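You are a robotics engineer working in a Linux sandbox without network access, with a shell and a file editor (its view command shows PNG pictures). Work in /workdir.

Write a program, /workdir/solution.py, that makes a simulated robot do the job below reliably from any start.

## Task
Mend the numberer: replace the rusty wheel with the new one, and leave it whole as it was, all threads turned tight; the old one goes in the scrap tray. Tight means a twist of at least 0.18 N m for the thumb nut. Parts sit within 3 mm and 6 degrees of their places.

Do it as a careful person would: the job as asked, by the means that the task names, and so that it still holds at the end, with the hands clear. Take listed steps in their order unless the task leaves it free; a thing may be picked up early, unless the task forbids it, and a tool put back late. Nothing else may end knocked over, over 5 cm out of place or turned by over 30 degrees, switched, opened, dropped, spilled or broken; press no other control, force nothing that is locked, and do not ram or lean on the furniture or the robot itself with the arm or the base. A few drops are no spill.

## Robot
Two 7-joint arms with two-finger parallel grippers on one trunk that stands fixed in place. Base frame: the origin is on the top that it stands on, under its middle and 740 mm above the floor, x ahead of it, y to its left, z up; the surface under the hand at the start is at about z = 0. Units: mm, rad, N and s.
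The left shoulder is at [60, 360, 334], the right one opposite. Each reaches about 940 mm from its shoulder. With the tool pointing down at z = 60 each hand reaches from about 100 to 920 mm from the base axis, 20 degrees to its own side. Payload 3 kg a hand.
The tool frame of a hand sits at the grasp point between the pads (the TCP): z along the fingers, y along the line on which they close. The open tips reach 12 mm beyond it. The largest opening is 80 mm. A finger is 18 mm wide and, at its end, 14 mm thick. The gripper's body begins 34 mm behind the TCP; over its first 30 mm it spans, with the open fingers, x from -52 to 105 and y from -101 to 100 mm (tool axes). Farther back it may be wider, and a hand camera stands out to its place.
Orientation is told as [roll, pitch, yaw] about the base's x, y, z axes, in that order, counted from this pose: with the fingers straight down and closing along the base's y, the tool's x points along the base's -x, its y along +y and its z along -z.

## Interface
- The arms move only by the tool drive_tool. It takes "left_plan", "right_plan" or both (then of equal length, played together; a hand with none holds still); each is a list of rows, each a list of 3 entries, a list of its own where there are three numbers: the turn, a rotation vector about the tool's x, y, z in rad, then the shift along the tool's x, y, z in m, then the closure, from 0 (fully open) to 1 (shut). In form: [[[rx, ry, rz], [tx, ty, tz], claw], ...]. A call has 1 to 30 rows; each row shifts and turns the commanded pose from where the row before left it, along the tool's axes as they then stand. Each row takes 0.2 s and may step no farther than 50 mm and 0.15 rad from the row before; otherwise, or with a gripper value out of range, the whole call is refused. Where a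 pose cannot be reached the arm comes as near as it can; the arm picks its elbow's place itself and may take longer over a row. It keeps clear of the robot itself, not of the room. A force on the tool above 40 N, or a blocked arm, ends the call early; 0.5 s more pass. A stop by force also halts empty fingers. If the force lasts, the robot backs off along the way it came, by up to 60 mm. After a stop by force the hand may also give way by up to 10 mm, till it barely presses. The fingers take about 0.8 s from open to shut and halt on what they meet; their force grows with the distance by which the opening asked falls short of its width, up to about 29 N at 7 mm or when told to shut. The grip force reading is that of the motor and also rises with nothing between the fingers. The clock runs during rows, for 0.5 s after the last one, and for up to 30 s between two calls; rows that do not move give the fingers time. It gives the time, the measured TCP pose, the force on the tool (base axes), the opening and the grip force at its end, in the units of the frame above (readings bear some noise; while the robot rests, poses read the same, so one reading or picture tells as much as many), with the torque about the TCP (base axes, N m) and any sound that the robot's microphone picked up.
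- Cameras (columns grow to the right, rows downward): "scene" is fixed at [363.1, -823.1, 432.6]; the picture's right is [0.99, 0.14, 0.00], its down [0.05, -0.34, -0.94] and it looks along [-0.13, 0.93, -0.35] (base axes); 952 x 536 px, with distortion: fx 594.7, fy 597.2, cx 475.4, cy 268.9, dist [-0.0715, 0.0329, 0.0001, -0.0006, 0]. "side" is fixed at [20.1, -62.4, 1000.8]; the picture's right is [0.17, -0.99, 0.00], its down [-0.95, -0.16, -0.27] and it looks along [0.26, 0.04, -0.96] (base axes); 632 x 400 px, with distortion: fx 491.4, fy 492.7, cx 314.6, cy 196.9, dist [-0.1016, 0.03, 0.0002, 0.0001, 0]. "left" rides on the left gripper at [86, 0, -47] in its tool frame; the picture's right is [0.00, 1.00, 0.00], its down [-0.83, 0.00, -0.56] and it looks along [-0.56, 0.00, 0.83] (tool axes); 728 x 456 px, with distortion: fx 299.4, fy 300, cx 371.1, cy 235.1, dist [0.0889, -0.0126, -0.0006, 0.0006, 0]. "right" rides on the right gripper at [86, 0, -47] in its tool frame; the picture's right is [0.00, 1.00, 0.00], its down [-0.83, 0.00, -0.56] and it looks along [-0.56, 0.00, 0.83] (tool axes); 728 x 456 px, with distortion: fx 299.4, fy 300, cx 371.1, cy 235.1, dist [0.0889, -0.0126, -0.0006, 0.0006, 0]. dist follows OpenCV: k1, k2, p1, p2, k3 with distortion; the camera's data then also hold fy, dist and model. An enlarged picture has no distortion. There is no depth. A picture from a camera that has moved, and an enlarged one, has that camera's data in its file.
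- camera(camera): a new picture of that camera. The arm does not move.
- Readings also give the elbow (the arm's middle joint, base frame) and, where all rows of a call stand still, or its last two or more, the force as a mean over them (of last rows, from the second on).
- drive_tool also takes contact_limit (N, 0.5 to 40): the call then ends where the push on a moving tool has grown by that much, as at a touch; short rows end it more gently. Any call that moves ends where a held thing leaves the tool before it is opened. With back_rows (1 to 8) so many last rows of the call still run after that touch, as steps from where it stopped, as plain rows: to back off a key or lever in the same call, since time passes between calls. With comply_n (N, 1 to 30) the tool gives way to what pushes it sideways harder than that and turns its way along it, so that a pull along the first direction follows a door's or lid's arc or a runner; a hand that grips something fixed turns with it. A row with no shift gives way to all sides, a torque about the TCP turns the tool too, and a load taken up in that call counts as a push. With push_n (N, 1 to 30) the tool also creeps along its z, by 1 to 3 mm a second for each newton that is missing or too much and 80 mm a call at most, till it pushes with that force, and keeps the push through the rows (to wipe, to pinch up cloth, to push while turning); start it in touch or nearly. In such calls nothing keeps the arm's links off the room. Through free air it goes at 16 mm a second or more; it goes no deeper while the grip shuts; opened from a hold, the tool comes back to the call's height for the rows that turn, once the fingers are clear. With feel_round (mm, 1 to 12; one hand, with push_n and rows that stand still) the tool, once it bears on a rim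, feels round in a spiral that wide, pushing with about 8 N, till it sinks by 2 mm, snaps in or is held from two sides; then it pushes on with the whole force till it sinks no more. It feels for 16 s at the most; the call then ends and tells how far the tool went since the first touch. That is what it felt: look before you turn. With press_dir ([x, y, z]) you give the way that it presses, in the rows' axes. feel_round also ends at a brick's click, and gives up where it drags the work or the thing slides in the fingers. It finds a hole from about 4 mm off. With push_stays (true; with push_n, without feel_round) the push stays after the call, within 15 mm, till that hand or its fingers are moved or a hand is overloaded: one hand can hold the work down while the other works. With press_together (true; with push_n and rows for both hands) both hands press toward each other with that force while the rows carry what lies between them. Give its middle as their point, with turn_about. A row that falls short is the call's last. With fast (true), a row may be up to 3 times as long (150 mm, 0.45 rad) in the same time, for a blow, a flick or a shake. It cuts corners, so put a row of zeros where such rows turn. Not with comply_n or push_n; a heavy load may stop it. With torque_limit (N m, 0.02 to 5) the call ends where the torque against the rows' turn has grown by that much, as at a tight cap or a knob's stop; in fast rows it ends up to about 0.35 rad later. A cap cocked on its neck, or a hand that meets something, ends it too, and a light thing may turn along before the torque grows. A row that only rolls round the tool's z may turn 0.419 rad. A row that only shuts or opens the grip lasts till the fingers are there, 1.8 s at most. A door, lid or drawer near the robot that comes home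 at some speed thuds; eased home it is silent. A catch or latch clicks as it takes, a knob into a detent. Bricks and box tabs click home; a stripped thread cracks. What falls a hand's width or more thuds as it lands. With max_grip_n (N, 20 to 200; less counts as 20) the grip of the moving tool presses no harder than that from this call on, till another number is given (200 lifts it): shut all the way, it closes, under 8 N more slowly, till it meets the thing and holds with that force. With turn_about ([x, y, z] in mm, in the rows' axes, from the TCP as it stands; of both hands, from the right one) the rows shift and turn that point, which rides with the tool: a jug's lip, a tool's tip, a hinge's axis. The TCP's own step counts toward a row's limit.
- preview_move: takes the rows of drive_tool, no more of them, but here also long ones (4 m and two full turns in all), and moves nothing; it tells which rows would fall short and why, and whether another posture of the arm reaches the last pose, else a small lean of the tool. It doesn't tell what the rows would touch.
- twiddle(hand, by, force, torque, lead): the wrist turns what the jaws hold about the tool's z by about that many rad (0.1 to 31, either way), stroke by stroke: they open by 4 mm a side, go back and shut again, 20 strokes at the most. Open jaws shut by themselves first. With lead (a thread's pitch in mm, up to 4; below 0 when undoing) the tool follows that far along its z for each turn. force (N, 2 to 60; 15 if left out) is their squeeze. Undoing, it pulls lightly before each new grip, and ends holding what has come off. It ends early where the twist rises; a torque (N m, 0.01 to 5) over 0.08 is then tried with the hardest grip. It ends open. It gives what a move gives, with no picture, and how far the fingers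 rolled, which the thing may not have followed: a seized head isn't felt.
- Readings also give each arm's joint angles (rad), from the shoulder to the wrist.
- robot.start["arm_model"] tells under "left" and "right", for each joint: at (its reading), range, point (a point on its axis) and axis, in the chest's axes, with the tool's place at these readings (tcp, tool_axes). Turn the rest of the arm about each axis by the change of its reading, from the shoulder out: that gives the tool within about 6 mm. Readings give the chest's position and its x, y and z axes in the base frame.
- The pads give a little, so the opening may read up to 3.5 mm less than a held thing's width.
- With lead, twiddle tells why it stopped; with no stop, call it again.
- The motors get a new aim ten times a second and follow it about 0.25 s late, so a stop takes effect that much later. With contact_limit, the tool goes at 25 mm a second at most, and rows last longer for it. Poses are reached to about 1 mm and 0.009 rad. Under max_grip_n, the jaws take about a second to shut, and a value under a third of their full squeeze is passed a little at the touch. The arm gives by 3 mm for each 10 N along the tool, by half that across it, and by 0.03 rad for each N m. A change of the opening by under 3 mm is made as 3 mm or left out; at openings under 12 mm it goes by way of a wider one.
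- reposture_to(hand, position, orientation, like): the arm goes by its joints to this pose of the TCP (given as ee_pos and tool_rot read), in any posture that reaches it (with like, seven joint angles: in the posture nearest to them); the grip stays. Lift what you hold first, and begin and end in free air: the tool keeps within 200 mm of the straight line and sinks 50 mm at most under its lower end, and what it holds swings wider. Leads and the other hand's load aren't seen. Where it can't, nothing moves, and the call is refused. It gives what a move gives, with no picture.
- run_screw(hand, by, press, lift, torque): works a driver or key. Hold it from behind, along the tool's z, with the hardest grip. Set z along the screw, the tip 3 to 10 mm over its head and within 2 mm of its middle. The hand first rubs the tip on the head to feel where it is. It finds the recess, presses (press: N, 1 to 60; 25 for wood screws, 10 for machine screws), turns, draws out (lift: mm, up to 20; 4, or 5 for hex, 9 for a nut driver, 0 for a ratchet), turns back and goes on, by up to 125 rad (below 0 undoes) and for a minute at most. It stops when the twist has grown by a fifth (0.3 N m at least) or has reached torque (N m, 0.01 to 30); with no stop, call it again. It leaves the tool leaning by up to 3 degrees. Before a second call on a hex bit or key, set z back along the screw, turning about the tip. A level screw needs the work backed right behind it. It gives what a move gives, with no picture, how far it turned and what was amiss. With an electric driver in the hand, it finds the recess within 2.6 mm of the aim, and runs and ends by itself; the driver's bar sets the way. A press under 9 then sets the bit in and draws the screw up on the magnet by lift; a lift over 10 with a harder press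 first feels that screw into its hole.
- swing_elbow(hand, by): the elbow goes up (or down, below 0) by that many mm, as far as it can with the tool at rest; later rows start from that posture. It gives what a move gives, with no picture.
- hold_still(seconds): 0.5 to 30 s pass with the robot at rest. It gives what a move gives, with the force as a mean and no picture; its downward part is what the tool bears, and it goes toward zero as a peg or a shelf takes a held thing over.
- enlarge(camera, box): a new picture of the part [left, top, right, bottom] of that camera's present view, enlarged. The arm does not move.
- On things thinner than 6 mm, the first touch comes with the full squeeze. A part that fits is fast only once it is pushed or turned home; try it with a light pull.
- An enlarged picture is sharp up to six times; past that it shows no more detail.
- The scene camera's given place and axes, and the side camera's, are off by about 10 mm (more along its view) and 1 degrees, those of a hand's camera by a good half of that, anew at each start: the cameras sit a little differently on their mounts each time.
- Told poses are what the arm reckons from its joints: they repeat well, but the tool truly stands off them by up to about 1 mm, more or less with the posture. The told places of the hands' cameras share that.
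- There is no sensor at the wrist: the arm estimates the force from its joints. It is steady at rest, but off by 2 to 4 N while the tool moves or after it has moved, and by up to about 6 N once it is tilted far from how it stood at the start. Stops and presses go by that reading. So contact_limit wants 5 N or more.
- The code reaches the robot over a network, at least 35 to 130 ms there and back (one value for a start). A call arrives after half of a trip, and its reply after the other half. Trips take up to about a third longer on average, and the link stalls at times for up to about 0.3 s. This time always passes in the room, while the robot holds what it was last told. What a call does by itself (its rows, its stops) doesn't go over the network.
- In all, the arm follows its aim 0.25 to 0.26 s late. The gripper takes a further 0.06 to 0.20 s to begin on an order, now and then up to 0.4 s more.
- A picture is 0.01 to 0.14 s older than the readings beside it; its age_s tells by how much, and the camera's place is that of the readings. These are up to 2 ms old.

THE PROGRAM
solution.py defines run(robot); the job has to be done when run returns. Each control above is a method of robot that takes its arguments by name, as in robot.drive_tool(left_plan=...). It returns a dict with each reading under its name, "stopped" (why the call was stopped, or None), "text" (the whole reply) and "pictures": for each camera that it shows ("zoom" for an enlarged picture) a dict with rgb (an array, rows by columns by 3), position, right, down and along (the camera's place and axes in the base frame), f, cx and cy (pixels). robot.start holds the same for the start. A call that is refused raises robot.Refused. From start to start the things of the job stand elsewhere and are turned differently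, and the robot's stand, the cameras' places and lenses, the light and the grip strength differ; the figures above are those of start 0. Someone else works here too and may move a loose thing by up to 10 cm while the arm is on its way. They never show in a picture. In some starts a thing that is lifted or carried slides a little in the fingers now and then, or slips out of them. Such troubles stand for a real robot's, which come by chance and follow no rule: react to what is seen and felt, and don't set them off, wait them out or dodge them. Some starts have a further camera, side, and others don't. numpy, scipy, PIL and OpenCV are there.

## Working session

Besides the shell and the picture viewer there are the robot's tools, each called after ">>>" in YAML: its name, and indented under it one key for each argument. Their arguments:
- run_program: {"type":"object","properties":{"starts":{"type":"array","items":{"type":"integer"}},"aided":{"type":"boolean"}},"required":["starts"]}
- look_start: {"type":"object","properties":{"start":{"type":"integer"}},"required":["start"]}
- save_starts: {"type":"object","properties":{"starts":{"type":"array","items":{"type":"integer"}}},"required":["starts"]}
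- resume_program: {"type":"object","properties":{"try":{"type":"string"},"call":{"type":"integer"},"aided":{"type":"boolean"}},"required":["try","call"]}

Start 0 reads:
clock: 0.0
left_ee_pos: [519.1, 243.9, 377.6]
left_tool_rot: [0.0, 0.0, 0.0]
left_ft_force: [0.0, 0.0, 0.0]
left_torque: [0.0, 0.0, 0.0]
left_width: 80.0
left_finger_force: 0.1
left_joint angles: [0.124, -0.257, 0.115, 2.232, 0.031, 1.164, 0.222]
left_elbow: [58.0, 350.9, 660.2]
right_ee_pos: [478.1, -197.3, 304.6]
right_tool_rot: [0.0, -0.002, 0.0]
right_ft_force: [0.0, 0.0, 0.0]
right_torque: [0.0, 0.0, 0.0]
right_width: 80.0
right_finger_force: 0.0
right_joint angles: [1.107, -0.349, -0.703, 2.429, -0.267, 0.997, 0.579]
right_elbow: [86.0, -428.0, 652.0]
chest position: [-0.1, 0.0, 333.9]
chest axes: [[1.0, -0.0002, 0.0], [0.0002, 1.0, 0.0], [0.0, 0.0, 1.0]]
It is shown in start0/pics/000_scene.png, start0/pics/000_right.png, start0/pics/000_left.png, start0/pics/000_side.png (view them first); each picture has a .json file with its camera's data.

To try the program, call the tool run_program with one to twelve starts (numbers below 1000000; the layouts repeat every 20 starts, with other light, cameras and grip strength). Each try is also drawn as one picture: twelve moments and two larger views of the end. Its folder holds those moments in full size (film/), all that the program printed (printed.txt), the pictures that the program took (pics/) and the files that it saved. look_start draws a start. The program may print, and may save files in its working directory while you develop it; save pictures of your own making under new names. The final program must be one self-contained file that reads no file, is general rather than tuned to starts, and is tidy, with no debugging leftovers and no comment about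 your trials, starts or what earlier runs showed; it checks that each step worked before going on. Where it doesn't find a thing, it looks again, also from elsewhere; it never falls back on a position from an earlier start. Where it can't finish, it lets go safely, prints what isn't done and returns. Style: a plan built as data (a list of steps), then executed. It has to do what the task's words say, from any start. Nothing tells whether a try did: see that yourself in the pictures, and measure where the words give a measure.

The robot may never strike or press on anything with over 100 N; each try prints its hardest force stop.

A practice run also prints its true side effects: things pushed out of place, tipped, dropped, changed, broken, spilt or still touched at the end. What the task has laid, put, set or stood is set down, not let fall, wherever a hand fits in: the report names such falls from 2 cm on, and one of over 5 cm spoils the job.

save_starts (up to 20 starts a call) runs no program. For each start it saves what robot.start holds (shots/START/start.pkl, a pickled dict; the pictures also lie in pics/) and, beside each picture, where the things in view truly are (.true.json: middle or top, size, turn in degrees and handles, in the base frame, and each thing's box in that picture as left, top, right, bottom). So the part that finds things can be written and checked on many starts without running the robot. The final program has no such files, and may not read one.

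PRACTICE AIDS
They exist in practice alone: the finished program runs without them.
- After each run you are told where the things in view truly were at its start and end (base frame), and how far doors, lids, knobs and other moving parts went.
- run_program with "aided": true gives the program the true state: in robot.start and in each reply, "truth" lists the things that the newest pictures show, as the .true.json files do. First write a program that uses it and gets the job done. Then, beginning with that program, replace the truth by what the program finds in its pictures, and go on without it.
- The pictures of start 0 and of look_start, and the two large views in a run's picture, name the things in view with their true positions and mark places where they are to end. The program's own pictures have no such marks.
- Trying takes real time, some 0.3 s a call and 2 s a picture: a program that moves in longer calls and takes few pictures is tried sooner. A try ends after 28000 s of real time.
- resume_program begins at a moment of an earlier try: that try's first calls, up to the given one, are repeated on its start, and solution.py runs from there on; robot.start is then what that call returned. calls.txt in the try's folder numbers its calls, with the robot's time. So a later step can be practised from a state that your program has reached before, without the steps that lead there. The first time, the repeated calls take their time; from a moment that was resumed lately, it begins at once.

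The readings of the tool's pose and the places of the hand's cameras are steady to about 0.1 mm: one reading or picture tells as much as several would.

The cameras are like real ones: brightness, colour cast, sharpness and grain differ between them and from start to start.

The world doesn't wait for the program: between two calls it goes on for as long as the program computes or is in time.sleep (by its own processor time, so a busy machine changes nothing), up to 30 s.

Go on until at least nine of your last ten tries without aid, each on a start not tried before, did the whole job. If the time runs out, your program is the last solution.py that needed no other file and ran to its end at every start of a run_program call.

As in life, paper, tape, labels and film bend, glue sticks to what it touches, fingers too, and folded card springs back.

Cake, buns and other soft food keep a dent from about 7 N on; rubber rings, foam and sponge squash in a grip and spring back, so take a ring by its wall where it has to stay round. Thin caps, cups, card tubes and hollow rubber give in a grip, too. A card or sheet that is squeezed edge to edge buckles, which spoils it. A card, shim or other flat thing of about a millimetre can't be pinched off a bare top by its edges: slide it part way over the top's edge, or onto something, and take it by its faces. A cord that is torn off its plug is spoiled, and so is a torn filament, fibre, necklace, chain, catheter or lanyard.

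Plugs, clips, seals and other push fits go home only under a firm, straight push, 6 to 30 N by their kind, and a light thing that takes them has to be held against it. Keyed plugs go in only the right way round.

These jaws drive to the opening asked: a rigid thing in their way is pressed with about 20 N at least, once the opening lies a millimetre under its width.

```bash
cd /workdir; ls -laR . | head -60; cat start0/pics/*.json; nproc; free -g; python3 -V; pip list 2>/dev/null | head -80
```

```text
.:
total 16
drwxr-xr-x  4 agent agent 4096 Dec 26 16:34 .
drwxr-xr-x 22 root  root  4096 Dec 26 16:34 ..
drwxr-xr-x  2 agent agent 4096 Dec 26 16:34 pics
drwxr-xr-x  3 agent agent 4096 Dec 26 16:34 start0

./pics:
total 8
drwxr-xr-x 2 agent agent 4096 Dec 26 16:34 .
drwxr-xr-x 4 agent agent 4096 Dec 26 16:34 ..

./start0:
total 12
drwxr-xr-x 3 agent agent 4096 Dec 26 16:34 .
drwxr-xr-x 4 agent agent 4096 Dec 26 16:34 ..
drwxr-xr-x 2 agent agent 4096 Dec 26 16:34 pics

./start0/pics:
total 1896
drwxr-xr-x 2 agent agent   4096 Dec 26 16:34 .
drwxr-xr-x 3 agent agent   4096 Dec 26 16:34 ..
-rw-r--r-- 1 agent agent    273 Jan  1  1970 000_left.json
-rw-r--r-- 1 agent agent 426796 Jan  1  1970 000_left.png
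-rw-r--r-- 1 agent agent    269 Jan  1  1970 000_right.json
-rw-r--r-- 1 agent agent 398054 Jan  1  1970 000_right.png
-rw-r--r-- 1 agent agent    274 Jan  1  1970 000_scene.json
-rw-r--r-- 1 agent agent 728999 Jan  1  1970 000_scene.png
-rw-r--r-- 1 agent agent    271 Jan  1  1970 000_side.json
-rw-r--r-- 1 agent agent 356143 Jan  1  1970 000_side.png
{"position": [433.2, 243.9, 424.7], "right": [0.0011, 1.0, -0.0007], "down": [0.8265, -0.0005, 0.5628], "along": [0.5628, -0.0012, -0.8265], "f": 299.4, "cx": 371.1, "cy": 235.1, "fy": 300.0, "dist": [0.0889, -0.0126, -0.0006, 0.0006, 0], "model": "radial", "age_s": 0.023}{"position": [392.7, -198.0, 352.1], "right": [0.0006, 1.0, -0.0008], "down": [0.8257, 0.0, 0.5642], "along": [0.5642, -0.001, -0.8257], "f": 299.4, "cx": 371.1, "cy": 235.1, "fy": 300.0, "dist": [0.0889, -0.0126, -0.0006, 0.0006, 0], "model": "radial", "age_s": 0.038}{"position": [363.1, -823.1, 432.6], "right": [0.9906, 0.1366, 0.0], "down": [0.0472, -0.3424, -0.9384], "along": [-0.1282, 0.9296, -0.3456], "f": 594.7, "cx": 475.4, "cy": 268.9, "fy": 597.2, "dist": [-0.0715, 0.0329, 0.0001, -0.0006, 0], "model": "radial", "age_s": 0.026}{"position": [20.1, -62.4, 1000.8], "right": [0.1683, -0.9857, 0.0], "down": [-0.9502, -0.1622, -0.2661], "along": [0.2623, 0.0448, -0.9639], "f": 491.4, "cx": 314.6, "cy": 196.9, "fy": 492.7, "dist": [-0.1016, 0.03, 0.0002, 0.0001, 0], "model": "radial", "age_s": 0.046}2
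               total        used        free      shared  buff/cache   available
Mem:               3           0           3           0           0           3
Swap:              0           0           0
Python 3.13.15
```

View /workdir/start0/pics/000_scene.png

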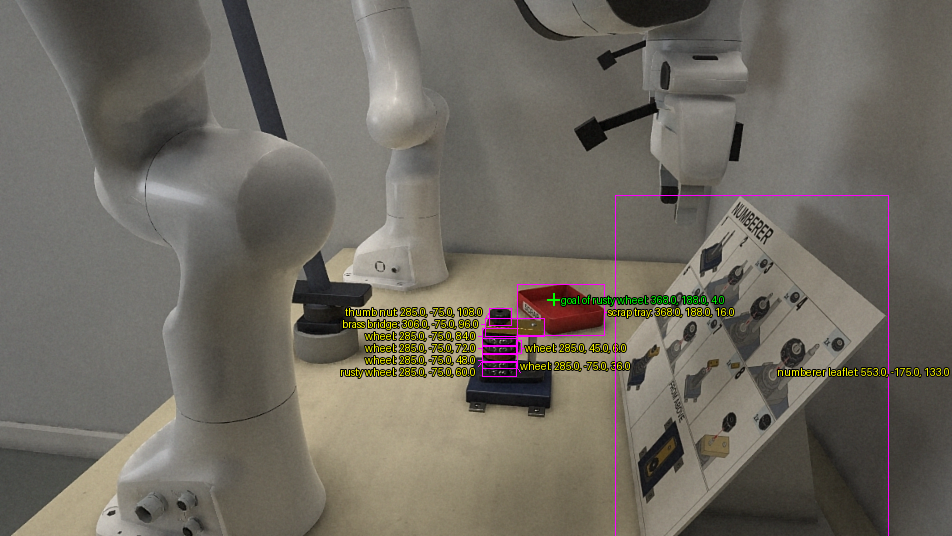

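View /workdir/start0/pics/000_right.png

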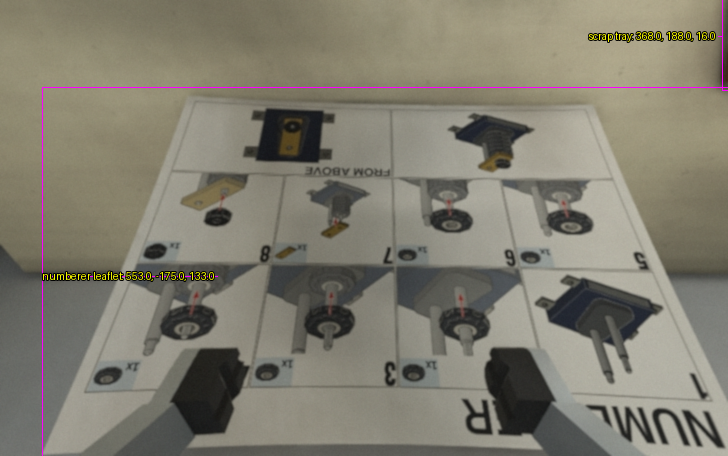

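View /workdir/start0/pics/000_left.png

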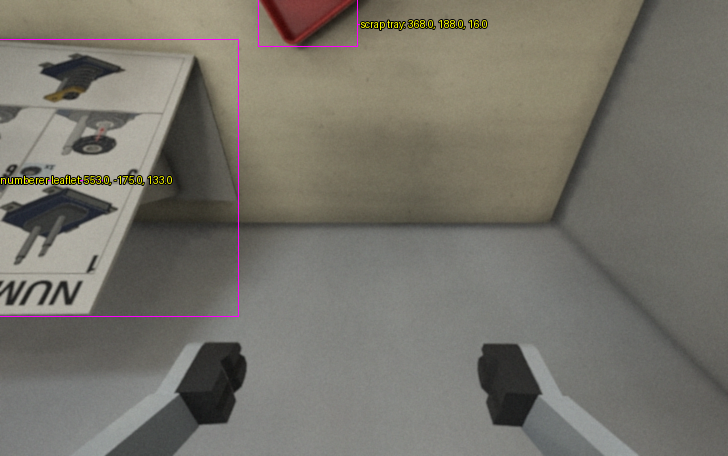

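View /workdir/start0/pics/000_side.png

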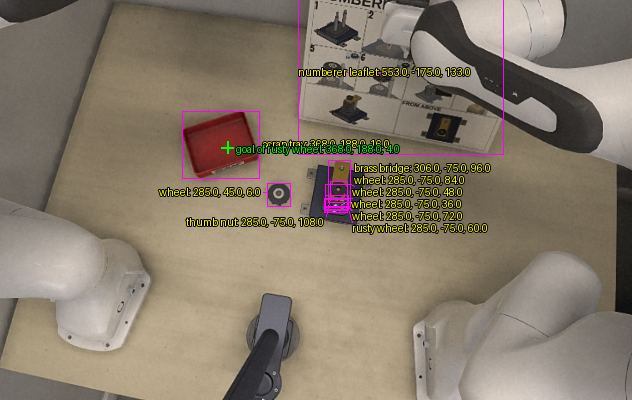

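>>> save_starts:
  starts: [0,1,2,3,4,5,6,7,8,9,10,11,12,13,14,15,16,17,18,19]

```text
shots/0: start.pkl, pics/000_scene.true.json, pics/000_right.true.json, pics/000_left.true.json, pics/000_side.true.json
shots/1: start.pkl, pics/000_scene.true.json, pics/000_right.true.json, pics/000_left.true.json, pics/000_side.true.json
shots/2: start.pkl, pics/000_scene.true.json, pics/000_right.true.json, pics/000_left.true.json, pics/000_side.true.json
shots/3: start.pkl, pics/000_scene.true.json, pics/000_right.true.json, pics/000_left.true.json, pics/000_side.true.json
shots/4: start.pkl, pics/000_scene.true.json, pics/000_right.true.json, pics/000_left.true.json, pics/000_side.true.json
shots/5: start.pkl, pics/000_scene.true.json, pics/000_right.true.json, pics/000_left.true.json, pics/000_side.true.json
shots/6: start.pkl, pics/000_scene.true.json, pics/000_right.true.json, pics/000_left.true.json, pics/000_side.true.json
shots/7: start.pkl, pics/000_scene.true.json, pics/000_right.true.json, pics/000_left.true.json, pics/000_side.true.json
shots/8: start.pkl, pics/000_scene.true.json, pics/000_right.true.json, pics/000_left.true.json, pics/000_side.true.json
shots/9: start.pkl, pics/000_scene.true.json, pics/000_right.true.json, pics/000_left.true.json, pics/000_side.true.json
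shots/10: start.pkl, pics/000_scene.true.json, pics/000_right.true.json, pics/000_left.true.json, pics/000_side.true.json
shots/11: start.pkl, pics/000_scene.true.json, pics/000_right.true.json, pics/000_left.true.json, pics/000_side.true.json
shots/12: start.pkl, pics/000_scene.true.json, pics/000_right.true.json, pics/000_left.true.json, pics/000_side.true.json
shots/13: start.pkl, pics/000_scene.true.json, pics/000_right.true.json, pics/000_left.true.json, pics/000_side.true.json
shots/14: start.pkl, pics/000_scene.true.json, pics/000_right.true.json, pics/000_left.true.json, pics/000_side.true.json
shots/15: start.pkl, pics/000_scene.true.json, pics/000_right.true.json, pics/000_left.true.json, pics/000_side.true.json
shots/16: start.pkl, pics/000_scene.true.json, pics/000_right.true.json, pics/000_left.true.json, pics/000_side.true.json
shots/17: start.pkl, pics/000_scene.true.json, pics/000_right.true.json, pics/000_left.true.json, pics/000_side.true.json
shots/18: start.pkl, pics/000_scene.true.json, pics/000_right.true.json, pics/000_left.true.json, pics/000_side.true.json
shots/19: start.pkl, pics/000_scene.true.json, pics/000_right.true.json, pics/000_left.true.json, pics/000_side.true.json
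```

```bash
cd /workdir; ls shots/0 shots/0/pics; cat shots/0/pics/000_scene.true.json; echo; cat shots/0/pics/000_side.true.json; echo; python3 -c "
import pickle
s=pickle.load(open('shots/0/start.pkl','rb'))
for k,v in s.items():
    if k=='pictures':
        for c,p in v.items(): print(c,{a:(b.shape if a=='rgb' else b) for a,b in p.items()})
    else: print(k,':',v)
"; python3 -c "import cv2,scipy,numpy,PIL;print(cv2.__version__,scipy.__version__,numpy.__version__,PIL.__version__)"; python3 -c "import matplotlib"; python3 -c "import sklearn"; python3 -c "import torch"; which gcc g++
```

```text
shots/0:
pics
start.pkl

shots/0/pics:
000_left.json
000_left.png
000_left.true.json
000_right.json
000_right.png
000_right.true.json
000_scene.json
000_scene.png
000_scene.true.json
000_side.json
000_side.png
000_side.true.json
{"time_s": 0.0, "things": [{"name": "wheel", "centre": [285.0, -75.0, 36.0], "size": [47.0, 45.0, 12.0], "yaw": -90.0, "tilt": 0, "foot_top_z": [30.0, 42.0], "box": [482, 362, 516, 376]}, {"name": "wheel", "centre": [285.0, -75.0, 48.0], "size": [47.0, 45.0, 12.0], "yaw": -90.0, "tilt": 0, "foot_top_z": [42.0, 54.0], "box": [482, 354, 517, 368]}, {"name": "wheel", "centre": [285.0, 45.0, 6.0], "size": [47.0, 45.0, 12.0], "yaw": 158.0, "tilt": 0, "foot_top_z": [0.0, 12.0], "box": [516, 340, 521, 353]}, {"name": "wheel", "centre": [285.0, -75.0, 72.0], "size": [47.0, 45.0, 12.0], "yaw": -90.0, "tilt": 0, "foot_top_z": [66.0, 78.0], "box": [482, 338, 517, 353]}, {"name": "wheel", "centre": [285.0, -75.0, 84.0], "size": [47.0, 45.0, 12.0], "yaw": -90.0, "tilt": 0, "foot_top_z": [78.0, 90.0], "box": [482, 328, 517, 345]}, {"name": "brass bridge", "centre": [306.0, -75.0, 96.0], "size": [30.0, 78.0, 9.0], "yaw": -90.0, "tilt": 0, "foot_top_z": [91.0, 100.0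], "box": [485, 318, 544, 336]}, {"name": "thumb nut", "centre": [285.0, -75.0, 108.0], "size": [30.0, 30.0, 17.0], "yaw": -90.0, "tilt": 0, "foot_top_z": [100.0, 117.0], "box": [489, 308, 511, 325]}, {"name": "rusty wheel", "centre": [285.0, -75.0, 60.0], "size": [47.0, 45.0, 12.0], "yaw": -90.0, "tilt": 0, "foot_top_z": [54.0, 66.0], "box": [482, 346, 517, 361]}, {"name": "scrap tray", "top": [368.0, 188.0, 4.0], "size": [134.0, 104.0], "yaw": -61.0}, {"name": "numberer leaflet", "centre": [553.0, -175.0, 133.0], "size": [420.0, 193.0, 265.0], "yaw": -91.0, "tilt": 0, "foot_top_z": [0.0, 265.0], "box": [615, 195, 888, 548]}, {"name": "scrap tray", "centre": [368.0, 188.0, 16.0], "size": [140.0, 110.0, 32.0], "yaw": -61.0, "tilt": 0, "foot_top_z": [0.0, 32.0], "box": [517, 284, 604, 335]}]}
{"time_s": 0.0, "things": [{"name": "wheel", "centre": [285.0, -75.0, 36.0], "size": [47.0, 45.0, 12.0], "yaw": -90.0, "tilt": 0, "foot_top_z": [30.0, 42.0], "box": [324, 199, 347, 212]}, {"name": "wheel", "centre": [285.0, -75.0, 48.0], "size": [47.0, 45.0, 12.0], "yaw": -90.0, "tilt": 0, "foot_top_z": [42.0, 54.0], "box": [324, 198, 348, 210]}, {"name": "wheel", "centre": [285.0, 45.0, 6.0], "size": [47.0, 45.0, 12.0], "yaw": 158.0, "tilt": 0, "foot_top_z": [0.0, 12.0], "box": [267, 183, 290, 206]}, {"name": "wheel", "centre": [285.0, -75.0, 72.0], "size": [47.0, 45.0, 12.0], "yaw": -90.0, "tilt": 0, "foot_top_z": [66.0, 78.0], "box": [325, 195, 348, 207]}, {"name": "wheel", "centre": [285.0, -75.0, 84.0], "size": [47.0, 45.0, 12.0], "yaw": -90.0, "tilt": 0, "foot_top_z": [78.0, 90.0], "box": [325, 184, 350, 206]}, {"name": "brass bridge", "centre": [306.0, -75.0, 96.0], "size": [30.0, 78.0, 9.0], "yaw": -90.0, "tilt": 0, "foot_top_z": [91.0, 100.0], "box": [328, 160, 350, 202]}, {"name":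 "thumb nut", "centre": [285.0, -75.0, 108.0], "size": [30.0, 30.0, 17.0], "yaw": -90.0, "tilt": 0, "foot_top_z": [100.0, 117.0], "box": [330, 181, 347, 198]}, {"name": "rusty wheel", "centre": [285.0, -75.0, 60.0], "size": [47.0, 45.0, 12.0], "yaw": -90.0, "tilt": 0, "foot_top_z": [54.0, 66.0], "box": [325, 199, 348, 209]}, {"name": "scrap tray", "top": [368.0, 188.0, 4.0], "size": [134.0, 104.0], "yaw": -61.0}, {"name": "numberer leaflet", "centre": [553.0, -175.0, 133.0], "size": [420.0, 193.0, 265.0], "yaw": -91.0, "tilt": 0, "foot_top_z": [0.0, 265.0], "box": [298, -14, 503, 154]}, {"name": "scrap tray", "centre": [368.0, 188.0, 16.0], "size": [140.0, 110.0, 32.0], "yaw": -61.0, "tilt": 0, "foot_top_z": [0.0, 32.0], "box": [182, 111, 259, 178]}]}
stopped : None
text : clock: 0.0
left_ee_pos: [519.1, 243.9, 377.6]
left_tool_rot: [0.0, 0.0, 0.0]
left_ft_force: [0.0, 0.0, 0.0]
left_torque: [0.0, 0.0, 0.0]
left_width: 80.0
left_finger_force: 0.1
left_joint angles: [0.124, -0.257, 0.115, 2.232, 0.031, 1.164, 0.222]
left_elbow: [58.0, 350.9, 660.2]
right_ee_pos: [478.1, -197.3, 304.6]
right_tool_rot: [0.0, -0.002, 0.0]
right_ft_force: [0.0, 0.0, 0.0]
right_torque: [0.0, 0.0, 0.0]
right_width: 80.0
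right_finger_force: 0.0
right_joint angles: [1.107, -0.349, -0.703, 2.429, -0.267, 0.997, 0.579]
right_elbow: [86.0, -428.0, 652.0]
chest position: [-0.1, 0.0, 333.9]
chest axes: [[1.0, -0.0002, 0.0], [0.0002, 1.0, 0.0], [0.0, 0.0, 1.0]]
clock : 0.0
left_ee_pos : [519.1, 243.9, 377.6]
left_tool_rot : [0.0, 0.0, 0.0]
left_ft_force : [0.0, 0.0, 0.0]
left_torque : [0.0, 0.0, 0.0]
left_width : 80.0
left_finger_force : 0.1
left_joint angles : [0.124, -0.257, 0.115, 2.232, 0.031, 1.164, 0.222]
left_elbow : [58.0, 350.9, 660.2]
right_ee_pos : [478.1, -197.3, 304.6]
right_tool_rot : [0.0, -0.002, 0.0]
right_ft_force : [0.0, 0.0, 0.0]
right_torque : [0.0, 0.0, 0.0]
right_width : 80.0
right_finger_force : 0.0
right_joint angles : [1.107, -0.349, -0.703, 2.429, -0.267, 0.997, 0.579]
right_elbow : [86.0, -428.0, 652.0]
chest position : [-0.1, 0.0, 333.9]
chest axes : [[1.0, -0.0002, 0.0], [0.0002, 1.0, 0.0], [0.0, 0.0, 1.0]]
scene {'position': array([ 363.1, -823.1,  432.6]), 'right': array([0.9906, 0.1366, 0.    ]), 'down': array([ 0.0472, -0.3424, -0.9384]), 'along': array([-0.1282,  0.9296, -0.3456]), 'f': 594.7, 'cx': 475.4, 'cy': 268.9, 'fy': 597.2, 'dist': array([-0.0715,  0.0329,  0.0001, -0.0006,  0.    ]), 'model': 'radial', 'age_s': 0.026, 'rgb': (536, 952, 3)}
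right {'position': array([ 392.7, -198. ,  352.1]), 'right': array([ 6.e-04,  1.e+00, -8.e-04]), 'down': array([0.8257, 0.    , 0.5642]), 'along': array([ 0.5642, -0.001 , -0.8257]), 'f': 299.4, 'cx': 371.1, 'cy': 235.1, 'fy': 300.0, 'dist': array([ 0.0889, -0.0126, -0.0006,  0.0006,  0.    ]), 'model': 'radial', 'age_s': 0.038, 'rgb': (456, 728, 3)}
left {'position': array([433.2, 243.9, 424.7]), 'right': array([ 1.1e-03,  1.0e+00, -7.0e-04]), 'down': array([ 8.265e-01, -5.000e-04,  5.628e-01]), 'along': array([ 0.5628, -0.0012, -0.8265]), 'f': 299.4, 'cx': 371.1, 'cy': 235.1, 'fy': 300.0, 'dist': array([ 0.0889, -0.0126, -0.0006,  0.0006,  0.    ]), 'model': 'radial', 'age_s': 0.023, 'rgb': (456, 728, 3)}
side {'position': array([  20.1,  -62.4, 1000.8]), 'right': array([ 0.1683, -0.9857,  0.    ]), 'down': array([-0.9502, -0.1622, -0.2661]), 'along': array([ 0.2623,  0.0448, -0.9639]), 'f': 491.4, 'cx': 314.6, 'cy': 196.9, 'fy': 492.7, 'dist': array([-1.016e-01,  3.000e-02,  2.000e-04,  1.000e-04,  0.000e+00]), 'model': 'radial', 'age_s': 0.046, 'rgb': (400, 632, 3)}
arm_model : {'left': {'at': [0.12322, -0.25709, 0.11502, 2.23228, 0.03159, 1.16483, 0.22131], 'range': [[-2.86234, 2.86234], [-1.72788, 1.72788], [-2.86234, 2.86234], [0.10472, 3.03687], [-2.86234, 2.86234], [-0.57596, 3.12414], [-3.64774, 2.07694]], 'point': [[60.0, 360.0, 0.0], [60.0, 360.0, 0.0], [-19.7, 369.9, 305.7], [57.8, 350.7, 326.5], [433.1, 263.4, 250.6], [433.1, 263.4, 250.6], [518.9, 244.0, 143.6]], 'axis': [[0.0, 0.0, -1.0], [0.1229, 0.9924, 0.0], [0.2523, -0.0312, -0.9672], [0.2322, 0.9722, 0.0292], [-0.8962, 0.2022, 0.3949], [0.2201, 0.9755, 0.0001], [0.0, -0.0001, 1.0]], 'slides': [False, False, False, False, False, False, False], 'tcp': [519.0, 244.0, 43.6], 'tool_axes': [[-1.0, 0.0006,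 0.0], [0.0006, 1.0, 0.0001], [0.0, 0.0001, -1.0]]}, 'right': {'at': [1.10584, -0.34924, -0.70407, 2.42985, -0.26773, 0.99728, 0.58015], 'range': [[-2.86234, 2.86234], [-1.72788, 1.72788], [-2.86234, 2.86234], [0.10472, 3.03687], [-2.86234, 2.86234], [-0.57596, 3.12414], [-3.64774, 2.07694]], 'point': [[60.0, -360.0, 0.0], [60.0, -360.0, 0.0], [11.5, -456.6, 297.0], [85.7, -427.8, 318.5], [404.0, -245.7, 177.6], [404.0, -245.7, 177.6], [477.8, -197.5, 70.7]], 'axis': [[0.0, 0.0, 1.0], [-0.8938, 0.4484, 0.0], [-0.1534, -0.3058, 0.9396], [-0.4086, 0.8854, 0.2215], [0.7038, 0.4601, -0.5412], [-0.5478, 0.8366, -0.0011], [0.0019, 0.0, -1.0]], 'slides': [False, False, False, False, False, False, False], 'tcp': [478.0, -197.5, -29.3], 'tool_axes': [[-1.0, 0.0004, -0.0019], [0.0004, 1.0, 0.0], [0.0019, 0.0, -1.0]]}}
4.12.0 1.16.1 2.3.5 12.3.0Traceback (most recent call last):
  File "<string>", line 1, in <module>
    import matplotlib
ModuleNotFoundError: No module named 'matplotlib'
Traceback (most recent call last):
  File "<string>", line 1, in <module>
    import sklearn
ModuleNotFoundError: No module named 'sklearn'
Traceback (most recent call last):
  File "<string>", line 1, in <module>
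    import torch
ModuleNotFoundError: No module named 'torch'
which: no gcc in (/usr/local/sbin:/usr/local/bin:/usr/sbin:/usr/bin:/sbin:/bin)
which: no g++ in (/usr/local/sbin:/usr/local/bin:/usr/sbin:/usr/bin:/sbin:/bin)
```

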